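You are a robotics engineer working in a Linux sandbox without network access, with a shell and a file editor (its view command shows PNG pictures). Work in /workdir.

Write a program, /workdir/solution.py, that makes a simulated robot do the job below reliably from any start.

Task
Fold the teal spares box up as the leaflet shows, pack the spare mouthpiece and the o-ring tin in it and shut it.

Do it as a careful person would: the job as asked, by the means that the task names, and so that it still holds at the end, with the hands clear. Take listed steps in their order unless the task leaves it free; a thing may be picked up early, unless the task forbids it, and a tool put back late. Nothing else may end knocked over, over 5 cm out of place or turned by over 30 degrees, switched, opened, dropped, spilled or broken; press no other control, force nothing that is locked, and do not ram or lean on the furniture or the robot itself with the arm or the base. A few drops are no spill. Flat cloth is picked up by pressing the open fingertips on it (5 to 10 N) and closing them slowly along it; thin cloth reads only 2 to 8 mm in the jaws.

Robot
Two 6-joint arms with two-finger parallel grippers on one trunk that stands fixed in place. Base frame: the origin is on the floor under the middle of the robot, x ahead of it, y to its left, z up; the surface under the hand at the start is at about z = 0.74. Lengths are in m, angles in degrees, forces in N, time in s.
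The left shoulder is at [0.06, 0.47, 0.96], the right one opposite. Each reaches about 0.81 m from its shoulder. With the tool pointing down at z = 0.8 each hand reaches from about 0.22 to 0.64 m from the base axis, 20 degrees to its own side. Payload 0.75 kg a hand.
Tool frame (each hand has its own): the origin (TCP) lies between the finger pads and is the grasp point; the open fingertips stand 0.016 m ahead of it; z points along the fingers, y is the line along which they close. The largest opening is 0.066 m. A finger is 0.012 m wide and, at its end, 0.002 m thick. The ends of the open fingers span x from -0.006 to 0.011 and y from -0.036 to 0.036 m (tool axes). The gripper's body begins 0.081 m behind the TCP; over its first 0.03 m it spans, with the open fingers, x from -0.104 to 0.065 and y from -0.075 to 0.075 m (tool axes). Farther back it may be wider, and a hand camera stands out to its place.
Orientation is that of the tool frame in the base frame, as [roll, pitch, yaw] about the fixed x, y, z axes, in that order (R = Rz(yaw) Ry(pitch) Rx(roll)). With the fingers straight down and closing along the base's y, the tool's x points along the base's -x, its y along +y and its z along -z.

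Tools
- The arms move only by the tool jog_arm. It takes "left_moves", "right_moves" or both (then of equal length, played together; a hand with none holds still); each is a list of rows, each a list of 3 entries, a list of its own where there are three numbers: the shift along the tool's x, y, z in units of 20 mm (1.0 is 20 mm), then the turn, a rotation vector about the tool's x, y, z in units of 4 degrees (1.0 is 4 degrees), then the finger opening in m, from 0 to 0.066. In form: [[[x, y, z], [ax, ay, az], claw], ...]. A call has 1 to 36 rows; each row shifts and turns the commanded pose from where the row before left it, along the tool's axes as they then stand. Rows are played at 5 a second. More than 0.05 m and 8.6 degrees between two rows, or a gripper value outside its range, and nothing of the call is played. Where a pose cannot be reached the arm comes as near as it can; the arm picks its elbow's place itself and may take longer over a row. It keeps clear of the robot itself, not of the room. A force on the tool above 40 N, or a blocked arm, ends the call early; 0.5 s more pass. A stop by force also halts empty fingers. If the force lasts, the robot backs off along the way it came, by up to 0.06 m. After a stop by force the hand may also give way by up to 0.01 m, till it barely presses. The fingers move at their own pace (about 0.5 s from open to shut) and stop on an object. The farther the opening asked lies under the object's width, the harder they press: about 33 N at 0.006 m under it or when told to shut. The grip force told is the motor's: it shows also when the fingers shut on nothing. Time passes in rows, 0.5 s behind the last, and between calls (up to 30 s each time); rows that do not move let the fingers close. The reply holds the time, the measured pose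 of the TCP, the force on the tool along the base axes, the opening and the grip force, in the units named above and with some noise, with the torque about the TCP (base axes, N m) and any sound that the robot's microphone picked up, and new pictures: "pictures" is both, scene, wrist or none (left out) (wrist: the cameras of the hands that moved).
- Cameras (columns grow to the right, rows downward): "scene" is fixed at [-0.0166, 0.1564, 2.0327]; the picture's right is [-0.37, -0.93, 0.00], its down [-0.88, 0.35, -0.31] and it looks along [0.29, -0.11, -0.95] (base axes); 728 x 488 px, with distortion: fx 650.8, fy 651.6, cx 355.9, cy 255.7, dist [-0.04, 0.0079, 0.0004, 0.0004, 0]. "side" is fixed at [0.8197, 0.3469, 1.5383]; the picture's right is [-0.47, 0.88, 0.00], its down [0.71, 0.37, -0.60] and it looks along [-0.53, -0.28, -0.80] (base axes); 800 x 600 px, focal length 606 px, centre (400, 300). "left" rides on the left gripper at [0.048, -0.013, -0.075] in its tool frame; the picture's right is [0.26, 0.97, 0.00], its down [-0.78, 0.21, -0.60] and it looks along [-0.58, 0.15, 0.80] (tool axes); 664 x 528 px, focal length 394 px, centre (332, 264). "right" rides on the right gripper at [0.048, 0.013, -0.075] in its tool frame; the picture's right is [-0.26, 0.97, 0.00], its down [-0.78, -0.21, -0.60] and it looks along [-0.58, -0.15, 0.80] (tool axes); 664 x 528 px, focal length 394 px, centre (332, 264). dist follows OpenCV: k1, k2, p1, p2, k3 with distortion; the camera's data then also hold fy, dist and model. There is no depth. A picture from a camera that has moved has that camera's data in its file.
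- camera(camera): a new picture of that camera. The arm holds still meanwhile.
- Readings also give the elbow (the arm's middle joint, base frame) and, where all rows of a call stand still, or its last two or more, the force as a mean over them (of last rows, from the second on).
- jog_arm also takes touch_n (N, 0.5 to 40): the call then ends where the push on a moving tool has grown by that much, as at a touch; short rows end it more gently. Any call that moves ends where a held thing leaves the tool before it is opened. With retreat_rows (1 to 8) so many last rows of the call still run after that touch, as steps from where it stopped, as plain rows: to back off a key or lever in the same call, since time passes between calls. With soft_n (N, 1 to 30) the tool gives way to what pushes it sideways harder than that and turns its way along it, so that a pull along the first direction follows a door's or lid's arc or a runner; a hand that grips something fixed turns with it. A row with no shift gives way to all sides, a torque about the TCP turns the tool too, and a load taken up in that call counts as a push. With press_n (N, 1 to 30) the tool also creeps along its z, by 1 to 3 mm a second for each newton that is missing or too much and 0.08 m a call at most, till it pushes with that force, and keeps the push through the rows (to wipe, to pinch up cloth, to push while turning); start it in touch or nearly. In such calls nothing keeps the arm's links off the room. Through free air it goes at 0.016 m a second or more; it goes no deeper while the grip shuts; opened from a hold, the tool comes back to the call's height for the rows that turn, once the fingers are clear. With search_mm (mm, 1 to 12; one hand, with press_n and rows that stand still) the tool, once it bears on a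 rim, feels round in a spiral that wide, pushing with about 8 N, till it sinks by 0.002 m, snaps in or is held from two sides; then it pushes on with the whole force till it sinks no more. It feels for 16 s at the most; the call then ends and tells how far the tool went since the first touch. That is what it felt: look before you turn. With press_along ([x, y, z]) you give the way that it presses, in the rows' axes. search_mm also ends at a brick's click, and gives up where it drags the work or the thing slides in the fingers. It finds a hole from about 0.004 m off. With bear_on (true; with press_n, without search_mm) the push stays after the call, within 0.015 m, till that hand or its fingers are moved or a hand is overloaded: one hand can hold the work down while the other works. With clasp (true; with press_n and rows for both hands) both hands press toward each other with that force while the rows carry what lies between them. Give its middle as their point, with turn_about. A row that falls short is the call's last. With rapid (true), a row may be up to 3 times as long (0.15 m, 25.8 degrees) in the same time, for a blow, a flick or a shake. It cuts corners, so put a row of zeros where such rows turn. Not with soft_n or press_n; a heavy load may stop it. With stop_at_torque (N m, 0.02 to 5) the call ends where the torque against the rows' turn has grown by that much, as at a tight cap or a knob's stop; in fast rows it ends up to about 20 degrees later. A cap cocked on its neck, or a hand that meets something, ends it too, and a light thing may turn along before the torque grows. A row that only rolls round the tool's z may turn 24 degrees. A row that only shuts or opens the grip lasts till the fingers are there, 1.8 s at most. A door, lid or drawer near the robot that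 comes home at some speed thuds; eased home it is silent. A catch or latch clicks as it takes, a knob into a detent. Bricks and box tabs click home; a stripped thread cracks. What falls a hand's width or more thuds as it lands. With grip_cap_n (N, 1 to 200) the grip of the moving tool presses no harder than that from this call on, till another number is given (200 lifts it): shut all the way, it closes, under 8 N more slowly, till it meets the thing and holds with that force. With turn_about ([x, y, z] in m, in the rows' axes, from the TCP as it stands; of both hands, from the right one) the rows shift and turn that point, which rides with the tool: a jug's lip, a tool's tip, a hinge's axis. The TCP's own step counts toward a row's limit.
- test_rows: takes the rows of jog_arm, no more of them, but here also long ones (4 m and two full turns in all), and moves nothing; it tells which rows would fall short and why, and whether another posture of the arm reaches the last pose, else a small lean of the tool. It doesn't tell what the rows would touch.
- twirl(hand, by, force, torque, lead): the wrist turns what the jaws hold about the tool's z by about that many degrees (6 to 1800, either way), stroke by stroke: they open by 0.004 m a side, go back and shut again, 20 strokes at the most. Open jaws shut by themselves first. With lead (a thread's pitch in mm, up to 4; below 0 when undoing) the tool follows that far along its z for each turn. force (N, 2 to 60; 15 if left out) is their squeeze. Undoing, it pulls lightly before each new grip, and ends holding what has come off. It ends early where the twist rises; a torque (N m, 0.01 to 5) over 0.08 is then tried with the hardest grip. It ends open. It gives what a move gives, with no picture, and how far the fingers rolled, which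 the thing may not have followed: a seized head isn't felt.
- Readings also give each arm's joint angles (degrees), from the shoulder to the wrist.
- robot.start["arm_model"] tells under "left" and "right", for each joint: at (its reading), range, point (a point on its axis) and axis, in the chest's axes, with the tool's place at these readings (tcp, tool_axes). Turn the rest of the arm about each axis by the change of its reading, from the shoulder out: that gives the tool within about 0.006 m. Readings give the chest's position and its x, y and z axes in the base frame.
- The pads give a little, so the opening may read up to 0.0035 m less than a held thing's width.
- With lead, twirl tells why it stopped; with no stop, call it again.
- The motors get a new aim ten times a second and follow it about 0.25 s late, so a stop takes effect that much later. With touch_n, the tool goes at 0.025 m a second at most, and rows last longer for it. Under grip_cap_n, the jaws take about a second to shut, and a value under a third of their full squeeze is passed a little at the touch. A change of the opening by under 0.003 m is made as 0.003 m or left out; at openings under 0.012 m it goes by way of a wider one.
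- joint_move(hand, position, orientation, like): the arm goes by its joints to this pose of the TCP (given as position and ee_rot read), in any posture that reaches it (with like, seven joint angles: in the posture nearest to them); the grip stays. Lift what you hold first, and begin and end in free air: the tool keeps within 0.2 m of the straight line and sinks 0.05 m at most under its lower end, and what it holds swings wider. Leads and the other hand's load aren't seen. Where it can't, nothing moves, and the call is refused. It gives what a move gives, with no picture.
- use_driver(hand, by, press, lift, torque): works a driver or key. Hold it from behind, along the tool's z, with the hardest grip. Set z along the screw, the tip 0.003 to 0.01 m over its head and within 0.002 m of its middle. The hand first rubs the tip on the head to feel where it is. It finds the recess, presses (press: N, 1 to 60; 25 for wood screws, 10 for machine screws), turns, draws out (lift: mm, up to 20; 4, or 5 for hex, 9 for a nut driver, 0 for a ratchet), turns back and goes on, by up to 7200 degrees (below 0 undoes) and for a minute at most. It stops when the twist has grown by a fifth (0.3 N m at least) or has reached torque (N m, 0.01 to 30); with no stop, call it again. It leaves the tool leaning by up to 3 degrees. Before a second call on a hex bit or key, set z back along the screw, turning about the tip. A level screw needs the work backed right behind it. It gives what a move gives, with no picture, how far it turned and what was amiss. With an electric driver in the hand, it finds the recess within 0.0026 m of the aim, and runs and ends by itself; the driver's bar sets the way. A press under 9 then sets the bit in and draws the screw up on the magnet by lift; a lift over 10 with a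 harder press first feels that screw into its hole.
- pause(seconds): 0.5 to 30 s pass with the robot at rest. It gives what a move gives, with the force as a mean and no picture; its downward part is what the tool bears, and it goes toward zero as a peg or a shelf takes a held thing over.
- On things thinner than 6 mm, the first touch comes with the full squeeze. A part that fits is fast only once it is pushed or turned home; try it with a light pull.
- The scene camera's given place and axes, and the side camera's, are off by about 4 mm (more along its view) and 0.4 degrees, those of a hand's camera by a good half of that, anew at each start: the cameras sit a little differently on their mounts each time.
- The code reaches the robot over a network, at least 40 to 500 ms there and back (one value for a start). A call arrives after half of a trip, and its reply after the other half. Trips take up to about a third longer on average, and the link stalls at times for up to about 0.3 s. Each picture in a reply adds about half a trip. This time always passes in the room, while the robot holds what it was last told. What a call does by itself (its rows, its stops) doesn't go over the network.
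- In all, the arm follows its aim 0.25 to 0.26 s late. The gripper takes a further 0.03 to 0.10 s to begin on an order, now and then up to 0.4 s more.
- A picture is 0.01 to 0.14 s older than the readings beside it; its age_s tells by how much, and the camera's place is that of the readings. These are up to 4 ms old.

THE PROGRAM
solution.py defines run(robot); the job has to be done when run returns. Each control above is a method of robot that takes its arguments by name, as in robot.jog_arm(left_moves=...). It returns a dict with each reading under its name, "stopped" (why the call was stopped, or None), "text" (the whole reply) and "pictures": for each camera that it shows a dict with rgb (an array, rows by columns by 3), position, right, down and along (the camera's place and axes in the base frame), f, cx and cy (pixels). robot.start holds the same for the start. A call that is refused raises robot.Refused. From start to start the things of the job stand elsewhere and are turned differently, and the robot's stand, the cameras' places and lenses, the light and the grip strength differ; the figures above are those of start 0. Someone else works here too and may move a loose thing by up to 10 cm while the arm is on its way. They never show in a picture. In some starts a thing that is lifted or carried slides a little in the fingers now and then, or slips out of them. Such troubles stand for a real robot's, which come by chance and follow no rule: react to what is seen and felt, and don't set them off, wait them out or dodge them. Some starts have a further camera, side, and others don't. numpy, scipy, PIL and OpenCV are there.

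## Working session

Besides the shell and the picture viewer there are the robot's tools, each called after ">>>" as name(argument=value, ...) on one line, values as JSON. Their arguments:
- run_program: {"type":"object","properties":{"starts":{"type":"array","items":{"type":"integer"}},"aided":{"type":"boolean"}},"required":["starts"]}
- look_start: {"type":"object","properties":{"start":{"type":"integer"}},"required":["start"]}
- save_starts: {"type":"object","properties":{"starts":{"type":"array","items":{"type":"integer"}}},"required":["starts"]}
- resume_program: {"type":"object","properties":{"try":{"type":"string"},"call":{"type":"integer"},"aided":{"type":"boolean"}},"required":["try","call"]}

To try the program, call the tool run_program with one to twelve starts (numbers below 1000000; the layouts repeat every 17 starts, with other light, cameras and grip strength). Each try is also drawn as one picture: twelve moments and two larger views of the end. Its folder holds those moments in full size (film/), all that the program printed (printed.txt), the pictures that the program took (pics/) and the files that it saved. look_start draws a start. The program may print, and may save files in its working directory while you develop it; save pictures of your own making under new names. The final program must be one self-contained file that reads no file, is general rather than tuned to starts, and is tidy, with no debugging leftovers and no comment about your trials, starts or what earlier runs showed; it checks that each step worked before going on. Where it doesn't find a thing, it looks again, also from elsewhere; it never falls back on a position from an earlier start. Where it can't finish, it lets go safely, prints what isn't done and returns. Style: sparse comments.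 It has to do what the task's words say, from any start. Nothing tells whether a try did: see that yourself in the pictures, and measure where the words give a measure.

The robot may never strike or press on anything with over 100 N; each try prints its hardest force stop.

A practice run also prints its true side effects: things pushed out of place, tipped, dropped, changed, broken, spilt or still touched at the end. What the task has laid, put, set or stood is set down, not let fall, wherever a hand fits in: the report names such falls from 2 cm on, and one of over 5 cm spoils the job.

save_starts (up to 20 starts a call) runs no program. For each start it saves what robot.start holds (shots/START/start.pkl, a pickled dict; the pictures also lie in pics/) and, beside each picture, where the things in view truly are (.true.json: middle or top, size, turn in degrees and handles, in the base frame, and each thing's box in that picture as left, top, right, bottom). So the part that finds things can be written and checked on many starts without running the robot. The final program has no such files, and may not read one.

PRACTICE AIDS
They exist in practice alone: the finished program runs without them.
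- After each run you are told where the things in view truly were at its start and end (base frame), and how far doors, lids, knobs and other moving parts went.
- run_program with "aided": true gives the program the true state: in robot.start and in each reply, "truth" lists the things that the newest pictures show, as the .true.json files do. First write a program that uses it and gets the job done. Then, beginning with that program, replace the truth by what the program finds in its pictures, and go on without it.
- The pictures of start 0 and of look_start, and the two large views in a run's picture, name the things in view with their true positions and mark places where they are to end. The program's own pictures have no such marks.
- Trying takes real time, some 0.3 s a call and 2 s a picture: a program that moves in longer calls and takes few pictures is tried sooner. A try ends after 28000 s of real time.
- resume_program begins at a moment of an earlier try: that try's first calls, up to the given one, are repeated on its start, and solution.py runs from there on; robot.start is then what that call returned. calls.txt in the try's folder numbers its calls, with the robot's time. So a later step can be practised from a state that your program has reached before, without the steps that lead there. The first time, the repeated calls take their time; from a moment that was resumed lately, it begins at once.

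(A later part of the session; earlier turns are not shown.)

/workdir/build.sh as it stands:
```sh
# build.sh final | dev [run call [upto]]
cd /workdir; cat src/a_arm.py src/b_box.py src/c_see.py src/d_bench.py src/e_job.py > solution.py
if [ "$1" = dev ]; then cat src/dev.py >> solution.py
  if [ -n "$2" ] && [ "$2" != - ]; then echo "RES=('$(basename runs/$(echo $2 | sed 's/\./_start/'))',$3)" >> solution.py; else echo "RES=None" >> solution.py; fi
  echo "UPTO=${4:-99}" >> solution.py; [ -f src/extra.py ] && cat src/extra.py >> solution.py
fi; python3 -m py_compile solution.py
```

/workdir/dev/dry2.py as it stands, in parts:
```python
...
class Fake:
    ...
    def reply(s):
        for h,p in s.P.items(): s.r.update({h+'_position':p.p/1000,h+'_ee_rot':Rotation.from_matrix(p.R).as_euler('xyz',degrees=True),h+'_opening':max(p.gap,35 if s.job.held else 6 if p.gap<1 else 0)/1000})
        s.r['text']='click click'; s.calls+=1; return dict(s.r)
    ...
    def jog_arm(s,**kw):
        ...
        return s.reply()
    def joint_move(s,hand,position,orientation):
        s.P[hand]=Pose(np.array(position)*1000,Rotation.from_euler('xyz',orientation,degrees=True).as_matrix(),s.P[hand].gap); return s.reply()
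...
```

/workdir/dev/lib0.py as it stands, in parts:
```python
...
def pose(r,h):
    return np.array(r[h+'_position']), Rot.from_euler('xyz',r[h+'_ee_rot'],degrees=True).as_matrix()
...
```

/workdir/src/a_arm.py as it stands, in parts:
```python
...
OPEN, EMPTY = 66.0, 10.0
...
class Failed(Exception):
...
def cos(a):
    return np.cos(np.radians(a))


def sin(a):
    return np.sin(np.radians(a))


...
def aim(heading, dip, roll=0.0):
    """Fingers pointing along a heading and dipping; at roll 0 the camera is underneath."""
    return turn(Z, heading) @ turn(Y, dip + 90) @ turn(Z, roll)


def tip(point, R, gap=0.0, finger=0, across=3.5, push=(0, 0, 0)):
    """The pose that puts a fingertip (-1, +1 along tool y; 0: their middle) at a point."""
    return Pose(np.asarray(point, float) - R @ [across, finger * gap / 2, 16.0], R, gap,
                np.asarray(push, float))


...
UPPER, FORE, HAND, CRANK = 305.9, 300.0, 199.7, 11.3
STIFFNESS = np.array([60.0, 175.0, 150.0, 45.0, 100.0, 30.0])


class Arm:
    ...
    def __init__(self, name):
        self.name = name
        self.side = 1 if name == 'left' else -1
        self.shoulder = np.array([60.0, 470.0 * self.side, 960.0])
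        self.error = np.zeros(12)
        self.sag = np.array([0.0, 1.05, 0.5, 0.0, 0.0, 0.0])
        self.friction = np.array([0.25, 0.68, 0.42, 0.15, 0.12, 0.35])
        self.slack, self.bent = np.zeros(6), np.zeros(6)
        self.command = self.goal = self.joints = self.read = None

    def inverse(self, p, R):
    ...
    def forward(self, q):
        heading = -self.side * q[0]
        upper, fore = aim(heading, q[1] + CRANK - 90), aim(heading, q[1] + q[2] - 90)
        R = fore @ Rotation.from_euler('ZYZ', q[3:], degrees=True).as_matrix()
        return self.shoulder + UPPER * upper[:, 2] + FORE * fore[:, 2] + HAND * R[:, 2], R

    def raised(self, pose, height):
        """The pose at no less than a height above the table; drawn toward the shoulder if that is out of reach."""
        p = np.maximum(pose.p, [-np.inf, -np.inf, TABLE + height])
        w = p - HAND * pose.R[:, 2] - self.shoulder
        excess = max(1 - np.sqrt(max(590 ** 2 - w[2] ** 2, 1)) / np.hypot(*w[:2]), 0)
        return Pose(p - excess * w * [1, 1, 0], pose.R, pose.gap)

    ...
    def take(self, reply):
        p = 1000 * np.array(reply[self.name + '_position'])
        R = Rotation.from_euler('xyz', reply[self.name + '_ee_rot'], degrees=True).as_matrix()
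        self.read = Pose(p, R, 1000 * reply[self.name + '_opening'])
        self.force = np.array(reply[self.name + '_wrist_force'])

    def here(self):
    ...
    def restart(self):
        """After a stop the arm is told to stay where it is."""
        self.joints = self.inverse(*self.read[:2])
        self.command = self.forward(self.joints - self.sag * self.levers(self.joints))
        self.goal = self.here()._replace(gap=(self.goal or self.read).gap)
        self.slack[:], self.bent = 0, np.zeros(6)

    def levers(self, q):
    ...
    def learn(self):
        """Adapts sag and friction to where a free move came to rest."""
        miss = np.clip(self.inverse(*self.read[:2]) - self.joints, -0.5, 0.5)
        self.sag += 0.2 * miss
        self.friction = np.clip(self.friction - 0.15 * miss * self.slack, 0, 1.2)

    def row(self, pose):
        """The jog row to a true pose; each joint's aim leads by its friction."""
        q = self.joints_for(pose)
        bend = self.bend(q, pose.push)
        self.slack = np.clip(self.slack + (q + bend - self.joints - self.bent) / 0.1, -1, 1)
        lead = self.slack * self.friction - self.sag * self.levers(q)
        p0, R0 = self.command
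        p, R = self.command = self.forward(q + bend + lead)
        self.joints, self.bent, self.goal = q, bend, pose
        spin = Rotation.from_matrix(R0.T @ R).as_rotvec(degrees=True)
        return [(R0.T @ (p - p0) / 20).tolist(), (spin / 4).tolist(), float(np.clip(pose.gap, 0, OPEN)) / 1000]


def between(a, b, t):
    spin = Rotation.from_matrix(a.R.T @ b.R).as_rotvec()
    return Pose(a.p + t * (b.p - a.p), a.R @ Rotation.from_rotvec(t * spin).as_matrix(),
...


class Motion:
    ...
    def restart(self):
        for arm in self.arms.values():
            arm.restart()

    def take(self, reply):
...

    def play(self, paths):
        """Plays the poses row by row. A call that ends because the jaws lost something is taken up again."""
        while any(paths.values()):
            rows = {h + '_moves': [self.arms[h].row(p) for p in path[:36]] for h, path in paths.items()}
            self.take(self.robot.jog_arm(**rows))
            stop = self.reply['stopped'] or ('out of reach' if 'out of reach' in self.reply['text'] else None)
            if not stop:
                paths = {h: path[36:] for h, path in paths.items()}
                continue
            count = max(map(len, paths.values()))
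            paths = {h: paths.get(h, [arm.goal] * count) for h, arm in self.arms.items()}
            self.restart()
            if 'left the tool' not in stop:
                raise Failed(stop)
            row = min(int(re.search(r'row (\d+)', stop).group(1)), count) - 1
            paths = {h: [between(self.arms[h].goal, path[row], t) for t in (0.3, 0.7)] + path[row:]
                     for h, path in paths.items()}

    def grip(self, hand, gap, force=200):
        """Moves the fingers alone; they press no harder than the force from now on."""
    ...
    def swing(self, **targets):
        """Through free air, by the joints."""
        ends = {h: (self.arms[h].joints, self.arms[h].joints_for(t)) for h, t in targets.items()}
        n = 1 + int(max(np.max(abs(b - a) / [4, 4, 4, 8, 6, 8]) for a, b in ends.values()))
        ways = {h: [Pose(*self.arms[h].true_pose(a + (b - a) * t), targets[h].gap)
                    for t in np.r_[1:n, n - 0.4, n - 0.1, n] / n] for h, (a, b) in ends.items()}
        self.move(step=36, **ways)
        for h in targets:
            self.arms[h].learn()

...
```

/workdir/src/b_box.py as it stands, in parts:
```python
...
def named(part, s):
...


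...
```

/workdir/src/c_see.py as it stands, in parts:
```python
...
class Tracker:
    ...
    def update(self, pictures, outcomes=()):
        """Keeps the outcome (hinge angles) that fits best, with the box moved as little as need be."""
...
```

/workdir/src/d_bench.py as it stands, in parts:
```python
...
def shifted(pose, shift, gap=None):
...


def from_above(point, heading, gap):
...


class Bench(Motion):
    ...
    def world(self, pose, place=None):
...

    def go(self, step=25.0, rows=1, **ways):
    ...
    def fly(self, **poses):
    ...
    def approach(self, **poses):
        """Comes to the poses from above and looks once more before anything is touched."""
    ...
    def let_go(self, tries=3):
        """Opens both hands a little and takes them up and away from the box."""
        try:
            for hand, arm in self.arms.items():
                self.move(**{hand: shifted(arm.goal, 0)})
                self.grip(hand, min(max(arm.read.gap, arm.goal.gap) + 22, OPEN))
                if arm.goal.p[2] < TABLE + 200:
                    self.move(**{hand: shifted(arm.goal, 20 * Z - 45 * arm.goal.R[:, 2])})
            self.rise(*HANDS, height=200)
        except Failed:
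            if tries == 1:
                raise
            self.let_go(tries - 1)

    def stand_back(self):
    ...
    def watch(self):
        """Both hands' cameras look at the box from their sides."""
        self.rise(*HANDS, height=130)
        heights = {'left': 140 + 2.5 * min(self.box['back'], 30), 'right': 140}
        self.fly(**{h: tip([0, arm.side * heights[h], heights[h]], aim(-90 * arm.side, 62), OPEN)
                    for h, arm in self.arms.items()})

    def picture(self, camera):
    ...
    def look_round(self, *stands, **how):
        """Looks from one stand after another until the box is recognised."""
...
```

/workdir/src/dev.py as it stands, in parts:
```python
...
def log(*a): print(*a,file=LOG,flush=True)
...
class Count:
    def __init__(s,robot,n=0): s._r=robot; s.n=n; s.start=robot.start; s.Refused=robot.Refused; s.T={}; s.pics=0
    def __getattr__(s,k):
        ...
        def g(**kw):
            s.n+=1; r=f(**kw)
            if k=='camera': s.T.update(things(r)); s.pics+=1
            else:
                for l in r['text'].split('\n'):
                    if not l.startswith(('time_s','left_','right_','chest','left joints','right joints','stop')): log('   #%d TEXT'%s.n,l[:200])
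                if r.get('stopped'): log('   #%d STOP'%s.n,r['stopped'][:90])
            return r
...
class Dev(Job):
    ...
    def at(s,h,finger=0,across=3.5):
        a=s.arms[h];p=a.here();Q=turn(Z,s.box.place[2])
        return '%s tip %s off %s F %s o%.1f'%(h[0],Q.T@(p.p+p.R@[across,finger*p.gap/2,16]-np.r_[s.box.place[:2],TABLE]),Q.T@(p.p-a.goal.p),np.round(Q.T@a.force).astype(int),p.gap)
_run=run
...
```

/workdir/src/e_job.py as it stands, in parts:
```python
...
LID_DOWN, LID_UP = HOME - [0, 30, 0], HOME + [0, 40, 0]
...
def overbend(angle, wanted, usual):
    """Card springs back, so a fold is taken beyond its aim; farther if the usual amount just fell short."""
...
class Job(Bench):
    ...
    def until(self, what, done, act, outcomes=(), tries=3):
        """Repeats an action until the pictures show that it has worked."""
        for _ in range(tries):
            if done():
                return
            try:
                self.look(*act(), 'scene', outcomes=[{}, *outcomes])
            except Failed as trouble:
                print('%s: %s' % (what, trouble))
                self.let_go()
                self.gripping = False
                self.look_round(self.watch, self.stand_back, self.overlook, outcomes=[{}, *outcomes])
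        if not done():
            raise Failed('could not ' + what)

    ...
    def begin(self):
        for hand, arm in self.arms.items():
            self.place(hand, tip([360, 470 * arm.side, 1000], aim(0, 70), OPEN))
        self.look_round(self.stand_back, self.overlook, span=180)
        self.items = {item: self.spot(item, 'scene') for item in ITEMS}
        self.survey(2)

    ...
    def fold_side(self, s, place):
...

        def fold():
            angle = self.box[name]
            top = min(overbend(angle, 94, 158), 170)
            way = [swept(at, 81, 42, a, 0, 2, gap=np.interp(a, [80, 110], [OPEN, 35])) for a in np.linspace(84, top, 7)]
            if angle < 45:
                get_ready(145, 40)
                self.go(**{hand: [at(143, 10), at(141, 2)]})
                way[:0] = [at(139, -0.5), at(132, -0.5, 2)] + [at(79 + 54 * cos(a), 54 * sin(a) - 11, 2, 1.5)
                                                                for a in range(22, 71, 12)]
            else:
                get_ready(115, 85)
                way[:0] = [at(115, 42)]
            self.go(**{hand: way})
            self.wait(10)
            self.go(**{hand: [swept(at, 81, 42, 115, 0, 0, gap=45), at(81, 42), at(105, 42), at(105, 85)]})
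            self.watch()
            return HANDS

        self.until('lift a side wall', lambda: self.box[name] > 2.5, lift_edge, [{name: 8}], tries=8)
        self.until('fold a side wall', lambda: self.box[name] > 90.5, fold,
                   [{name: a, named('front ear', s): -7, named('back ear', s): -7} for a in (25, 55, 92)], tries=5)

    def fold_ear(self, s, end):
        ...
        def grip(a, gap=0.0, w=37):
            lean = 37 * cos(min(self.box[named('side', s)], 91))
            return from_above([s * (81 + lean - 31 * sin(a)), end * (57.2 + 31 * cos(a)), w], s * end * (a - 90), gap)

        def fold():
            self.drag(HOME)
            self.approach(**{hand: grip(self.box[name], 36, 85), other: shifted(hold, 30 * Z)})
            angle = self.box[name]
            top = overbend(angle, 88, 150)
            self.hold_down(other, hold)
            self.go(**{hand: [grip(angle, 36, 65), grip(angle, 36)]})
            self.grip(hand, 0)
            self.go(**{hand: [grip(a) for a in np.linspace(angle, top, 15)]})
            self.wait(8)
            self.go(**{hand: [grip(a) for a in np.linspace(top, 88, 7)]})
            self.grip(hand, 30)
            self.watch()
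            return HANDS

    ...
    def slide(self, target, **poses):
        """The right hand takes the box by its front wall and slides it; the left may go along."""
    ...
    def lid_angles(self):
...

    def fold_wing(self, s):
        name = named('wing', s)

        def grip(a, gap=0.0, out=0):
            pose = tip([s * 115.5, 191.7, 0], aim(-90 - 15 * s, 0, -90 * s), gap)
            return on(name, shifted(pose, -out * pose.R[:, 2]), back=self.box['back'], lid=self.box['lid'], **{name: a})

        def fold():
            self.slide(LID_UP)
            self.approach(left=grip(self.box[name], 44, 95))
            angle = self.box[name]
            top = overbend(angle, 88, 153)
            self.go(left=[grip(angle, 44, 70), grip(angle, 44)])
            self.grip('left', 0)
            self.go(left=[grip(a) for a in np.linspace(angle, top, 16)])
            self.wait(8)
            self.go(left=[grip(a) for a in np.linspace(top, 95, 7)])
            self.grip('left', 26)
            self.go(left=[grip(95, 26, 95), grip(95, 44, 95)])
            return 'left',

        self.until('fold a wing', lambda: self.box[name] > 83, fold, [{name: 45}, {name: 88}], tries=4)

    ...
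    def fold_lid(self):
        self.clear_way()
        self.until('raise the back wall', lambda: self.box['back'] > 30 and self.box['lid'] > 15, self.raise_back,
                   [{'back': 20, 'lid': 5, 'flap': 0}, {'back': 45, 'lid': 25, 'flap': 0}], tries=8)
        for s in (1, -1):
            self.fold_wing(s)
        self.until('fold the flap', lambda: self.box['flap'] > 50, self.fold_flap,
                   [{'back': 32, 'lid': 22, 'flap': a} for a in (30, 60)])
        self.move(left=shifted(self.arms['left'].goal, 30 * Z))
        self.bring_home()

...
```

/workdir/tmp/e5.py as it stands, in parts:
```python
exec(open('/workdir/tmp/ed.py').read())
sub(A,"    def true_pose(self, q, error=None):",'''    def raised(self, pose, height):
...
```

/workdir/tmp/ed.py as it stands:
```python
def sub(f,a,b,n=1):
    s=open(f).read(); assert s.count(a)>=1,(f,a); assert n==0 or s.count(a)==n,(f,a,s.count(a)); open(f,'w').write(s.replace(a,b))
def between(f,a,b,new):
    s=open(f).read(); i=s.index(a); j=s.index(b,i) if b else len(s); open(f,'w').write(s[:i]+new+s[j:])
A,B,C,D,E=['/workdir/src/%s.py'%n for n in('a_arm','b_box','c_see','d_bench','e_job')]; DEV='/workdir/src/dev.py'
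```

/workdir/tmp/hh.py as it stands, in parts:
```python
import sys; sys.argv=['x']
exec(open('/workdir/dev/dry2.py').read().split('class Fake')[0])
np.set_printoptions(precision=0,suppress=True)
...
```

View /workdir/tmp/a.png

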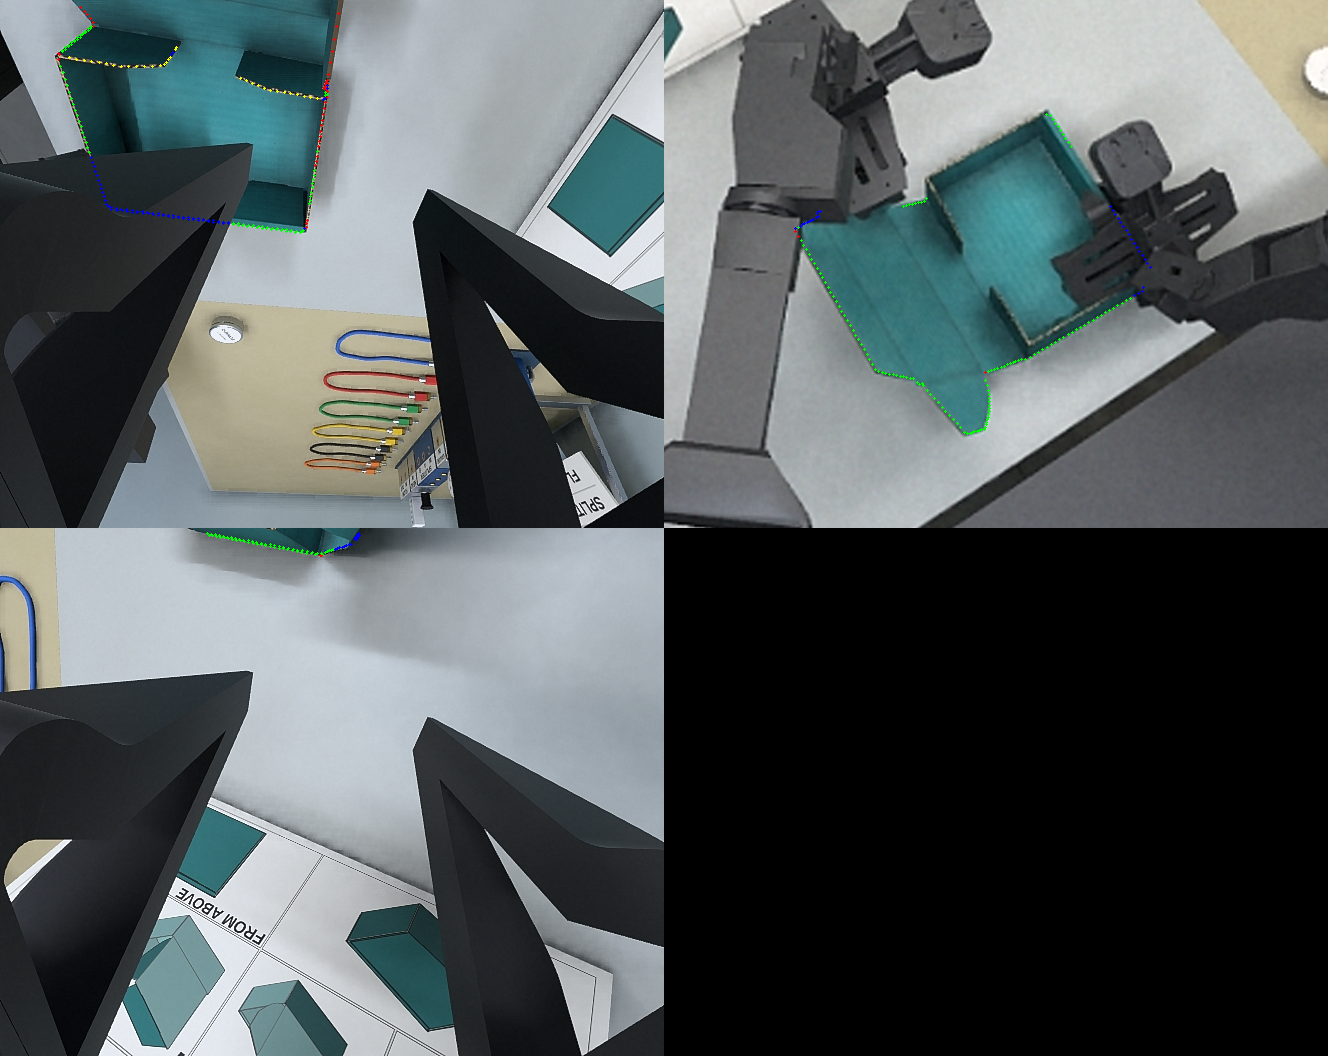

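```bash
cd /workdir && cat > tmp/p1.py <<'EOF'
exec(open('/workdir/tmp/ed.py').read())
sub(A,"""STIFFNESS = np.array([60.0, 175.0, 150.0, 45.0, 100.0, 30.0])
""","""STIFFNESS = np.array([60.0, 175.0, 150.0, 45.0, 100.0, 30.0])
LIMITS = np.array([[-174, -103, 3, -174, -104, -174], [174, 69, 177, 174, 125, 174]])
""")
sub(A,"""        self.command = self.goal = self.joints = self.read = None
""","""        self.command = self.goal = self.joints = self.read = self.angles = None
        self.unsure = True
""")
sub(A,"""        self.force = np.array(reply[self.name + '_wrist_force'])
""","""        self.angles = np.delete(reply[self.name + '_joint angles'], 2)
""")
sub(A,"""        self.slack[:], self.bent = 0, np.zeros(6)
""","""        self.slack, self.bent, self.unsure = np.zeros(6), np.zeros(6), True
""")
sub(A,"self.forward(q + bend + lead)","self.forward(np.clip(q + bend + lead, *LIMITS))")
between(A,"    def play(self, paths):","            count = max(map(len","""    def send(self, paths):
        before = {h: vars(self.arms[h]).copy() for h in paths}
        try:
            rows = {h + '_moves': [self.arms[h].row(p) for p in path] for h, path in paths.items()}
            self.take(self.robot.jog_arm(**rows))
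        except (Failed, self.robot.Refused) as trouble:
            for hand in paths:
                vars(self.arms[hand]).update(before[hand])
            raise Failed(trouble) from None
        for hand in paths:
            if hand + ' hand out of reach' in self.reply['text'] and not self.reply['stopped']:
                self.arms[hand].restart()
                raise Failed('the %s hand fell short' % hand)
        return self.reply['stopped']

    def play(self, paths):
        \"\"\"Plays the poses row by row. A call that ends because the jaws lost something is taken up again.\"\"\"
        while any(paths.values()):
            stop = self.send({h: path[:36] for h, path in paths.items()})
            if not stop:
                paths = {h: path[36:] for h, path in paths.items()}
                continue
""")
s=open(A).read(); i=s.index("        for h in targets:\n            self.arms[h].learn()")
open(A,'w').write(s[:i]+'''        for hand, pose in targets.items():
            arm = self.arms[hand]
            if arm.unsure or abs(arm.angles - arm.joints).max() > 1.5:
                self.place(hand, pose)
            arm.learn()

    def place(self, hand, pose):
        """Jog rows are relative; after this absolute move the commanded pose is known again."""
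        arm = self.arms[hand]
        before = vars(arm).copy()
        arm.row(pose._replace(gap=arm.goal.gap))
        p, R = arm.command
        try:
            self.take(self.robot.joint_move(
                hand=hand, position=(p / 1000).tolist(), like=np.insert(arm.joints, 2, 0).tolist(),
                orientation=Rotation.from_matrix(R).as_euler('xyz', degrees=True).tolist()))
        except self.robot.Refused:
            vars(arm).update(before)
            return
        arm.unsure = False
        if self.reply['stopped']:
            self.restart()
            raise Failed(self.reply['stopped'])
''')
sub(D,"""            if tries == 1:
                raise
            self.let_go(tries - 1)
""","""            if tries > 1:
                return self.let_go(tries - 1)
            for hand, arm in self.arms.items():
                self.place(hand, arm.raised(arm.goal._replace(R=aim(-90 * arm.side, 75)), 260))
""")
sub(D,"""        self.fly(**{h: tip([0, arm.side * heights[h], heights[h]], aim(-90 * arm.side, 62), OPEN)
                    for h, arm in self.arms.items()})
""","""        place = np.clip(self.box.place, [270, -125, -35], [480, 105, 35])
        self.swing(**{h: self.world(tip([0, arm.side * heights[h], heights[h]], aim(-90 * arm.side, 62), OPEN), place)
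                      for h, arm in self.arms.items()})
""")
sub(D,"""            stand()
            try:
                return""","""            try:
                stand()
                return""")
sub(E,"""        for hand, arm in self.arms.items():
            self.place(hand, tip([360, 470 * arm.side, 1000], aim(0, 70), OPEN))
        self.look_round(""","""        self.look_round(""")
sub(E,"top = min(overbend(angle, 94, 158), 170)","top = min(overbend(angle, 91, 147), 156)")
sub(E,"lambda: self.box[name] > 90.5, fold,","lambda: self.box[name] > 87.5, fold,")
sub(E,"named('front ear', s): -7, named('back ear', s): -7} for a in (25, 55, 92)]","named('front ear', s): -12, named('back ear', s): -12} for a in (25, 55, 90)]")
sub(E,"""            return from_above([s * (81 + lean - 31 * sin(a)), end * (57.2 + 31 * cos(a)), w], s * end * (a - 90), gap)
""","""            point = [s * (81 + lean - 31 * sin(a)), end * (57.2 + 31 * cos(a)), w]
            return from_above(point, s * end * (max(a, -12) - 90), gap)
""")
sub(E,"""        def fold():
            self.slide(LID_UP)
            self.approach(left=grip(""","""        def fold():
            self.stand_lid()
            self.slide(LID_UP)
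            self.approach(left=grip(""")
sub(E,"self.go(left=[grip(95, 26, 95), grip(95, 44, 95)])","self.go(left=[grip(95, 26, 95), shifted(grip(95, 44, 95), [0, 70, 15])])")
sub(E,"""        self.until('raise the back wall', lambda: self.box['back'] > 30 and self.box['lid'] > 15, self.raise_back,
                   [{'back': 20, 'lid': 5, 'flap': 0}, {'back': 45, 'lid': 25, 'flap': 0}], tries=8)
        for s""","""        self.stand_lid()
        for s""")
sub(E,"""    def fold_wing(self, s):""","""    def stand_lid(self):
        self.until('raise the back wall', lambda: self.box['back'] > 30 and sum(self.lid_angles()[:2]) > 60,
                   self.raise_back, [{'back': 20, 'lid': 5, 'flap': 0}, {'back': 45, 'lid': 25, 'flap': 0}], tries=8)

    def fold_wing(self, s):""")
sub(DEV,"""            s.n+=1; r=f(**kw)
""","""            s.n+=1
            if k=='joint_move': log('   #%d JOINT_MOVE'%s.n,kw['hand'],(np.array(s.last[kw['hand']+'_joint angles'])-kw['like']))
            try: r=s.last=f(**kw)
            except s.Refused as e: log('   #%d REFUSED'%s.n,str(e)[:200]); s.n-=1; raise
""")
sub(DEV,"s.T={}; s.pics=0","s.T={}; s.pics=0; s.last=robot.start")
sub(DEV,"Q.T@a.force","Q.T@s.reply[h+'_wrist_force']")
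sub('/workdir/dev/dry2.py',"def joint_move(s,hand,position,orientation):","def joint_move(s,hand,position,orientation,like):")
sub('/workdir/dev/dry2.py',"s.r.update({h+'_position'","s.r.update({h+'_joint angles':np.insert(s.A[h].inverse(p.p,p.R),2,0),h+'_position'")
EOF
python3 tmp/p1.py && sh build.sh dev && sed -n '/def send/,/def grip/p' src/a_arm.py && timeout 500 python3 dev/dry2.py 0 2>&1 | cut -c1-160 | grep -v "side[+-]\|shut.go" | head -40
```

```text
    def send(self, paths):
        before = {h: vars(self.arms[h]).copy() for h in paths}
        try:
            rows = {h + '_moves': [self.arms[h].row(p) for p in path] for h, path in paths.items()}
            self.take(self.robot.jog_arm(**rows))
        except (Failed, self.robot.Refused) as trouble:
            for hand in paths:
                vars(self.arms[hand]).update(before[hand])
            raise Failed(trouble) from None
        for hand in paths:
            if hand + ' hand out of reach' in self.reply['text'] and not self.reply['stopped']:
                self.arms[hand].restart()
                raise Failed('the %s hand fell short' % hand)
        return self.reply['stopped']

    def play(self, paths):
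        """Plays the poses row by row. A call that ends because the jaws lost something is taken up again."""
        while any(paths.values()):
            stop = self.send({h: path[:36] for h, path in paths.items()})
            if not stop:
                paths = {h: path[36:] for h, path in paths.items()}
                continue
            count = max(map(len, paths.values()))
            paths = {h: paths.get(h, [arm.goal] * count) for h, arm in self.arms.items()}
            self.restart()
            if 'left the tool' not in stop:
                raise Failed(stop)
            row = min(int(re.search(r'row (\d+)', stop).group(1)), count) - 1
            paths = {h: [between(self.arms[h].goal, path[row], t) for t in (0.3, 0.7)] + path[row:]
                     for h, path in paths.items()}

    def grip(self, hand, gap, force=200):
layout 0 calls 455 rows 2519 pics 123
   fold.approach 185 front ear- {'rq46': 11}
   fold.hold_down 188 front ear- {'rq46': 11}
   fold.go 189 front ear- {'rq46': 11}
   fold. 190 front ear- {'rq46': 11}
   fold.go 191 front ear- {'rq46': 11}
   fold.approach 185 back ear- {'lq46': 10}
   fold.hold_down 188 back ear- {'lq46': 10}
   fold.go 189 back ear- {'lq46': 10}
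   fold. 190 back ear- {'lq46': 10}
   fold.go 191 back ear- {'lq46': 10}
   roll.go 230  {'hh': 4}
   roll.go 234  {'hh': 12}
   roll.go 241  {'hh': 5}
   fold_flap.go 366  {'lbox': 2}
   fold_flap.go 368  {'lbox': 2}
   shut.watch 502  {'lfbox': 1}
```

```bash
cd /workdir && cat > tmp/p1.py <<'EOF'
exec(open('/workdir/tmp/ed.py').read())
sub(E,"""            point = [s * (81 + lean - 31 * sin(a)), end * (57.2 + 31 * cos(a)), w]
            return from_above(point, s * end * (max(a, -12) - 90), gap)
""","""            return from_above([s * (81 + lean - 31 * sin(a)), end * (57.2 + 31 * cos(a)), w], s * end * (a - 90), gap)
""")
sub(E,"""            self.approach(**{hand: grip(self.box[name], 36, 85), other: shifted(hold, 30 * Z)})
            angle = self.box[name]
""","""            self.approach(**{hand: grip(max(self.box[name], -6), 42, 85), other: shifted(hold, 30 * Z)})
            angle = max(self.box[name], -6)
""")
sub(E,"[grip(angle, 36, 65), grip(angle, 36)]","[grip(angle, 42, 65), grip(angle, 42)]")
EOF
python3 tmp/p1.py && sh build.sh dev
```

```text
(no output)
```

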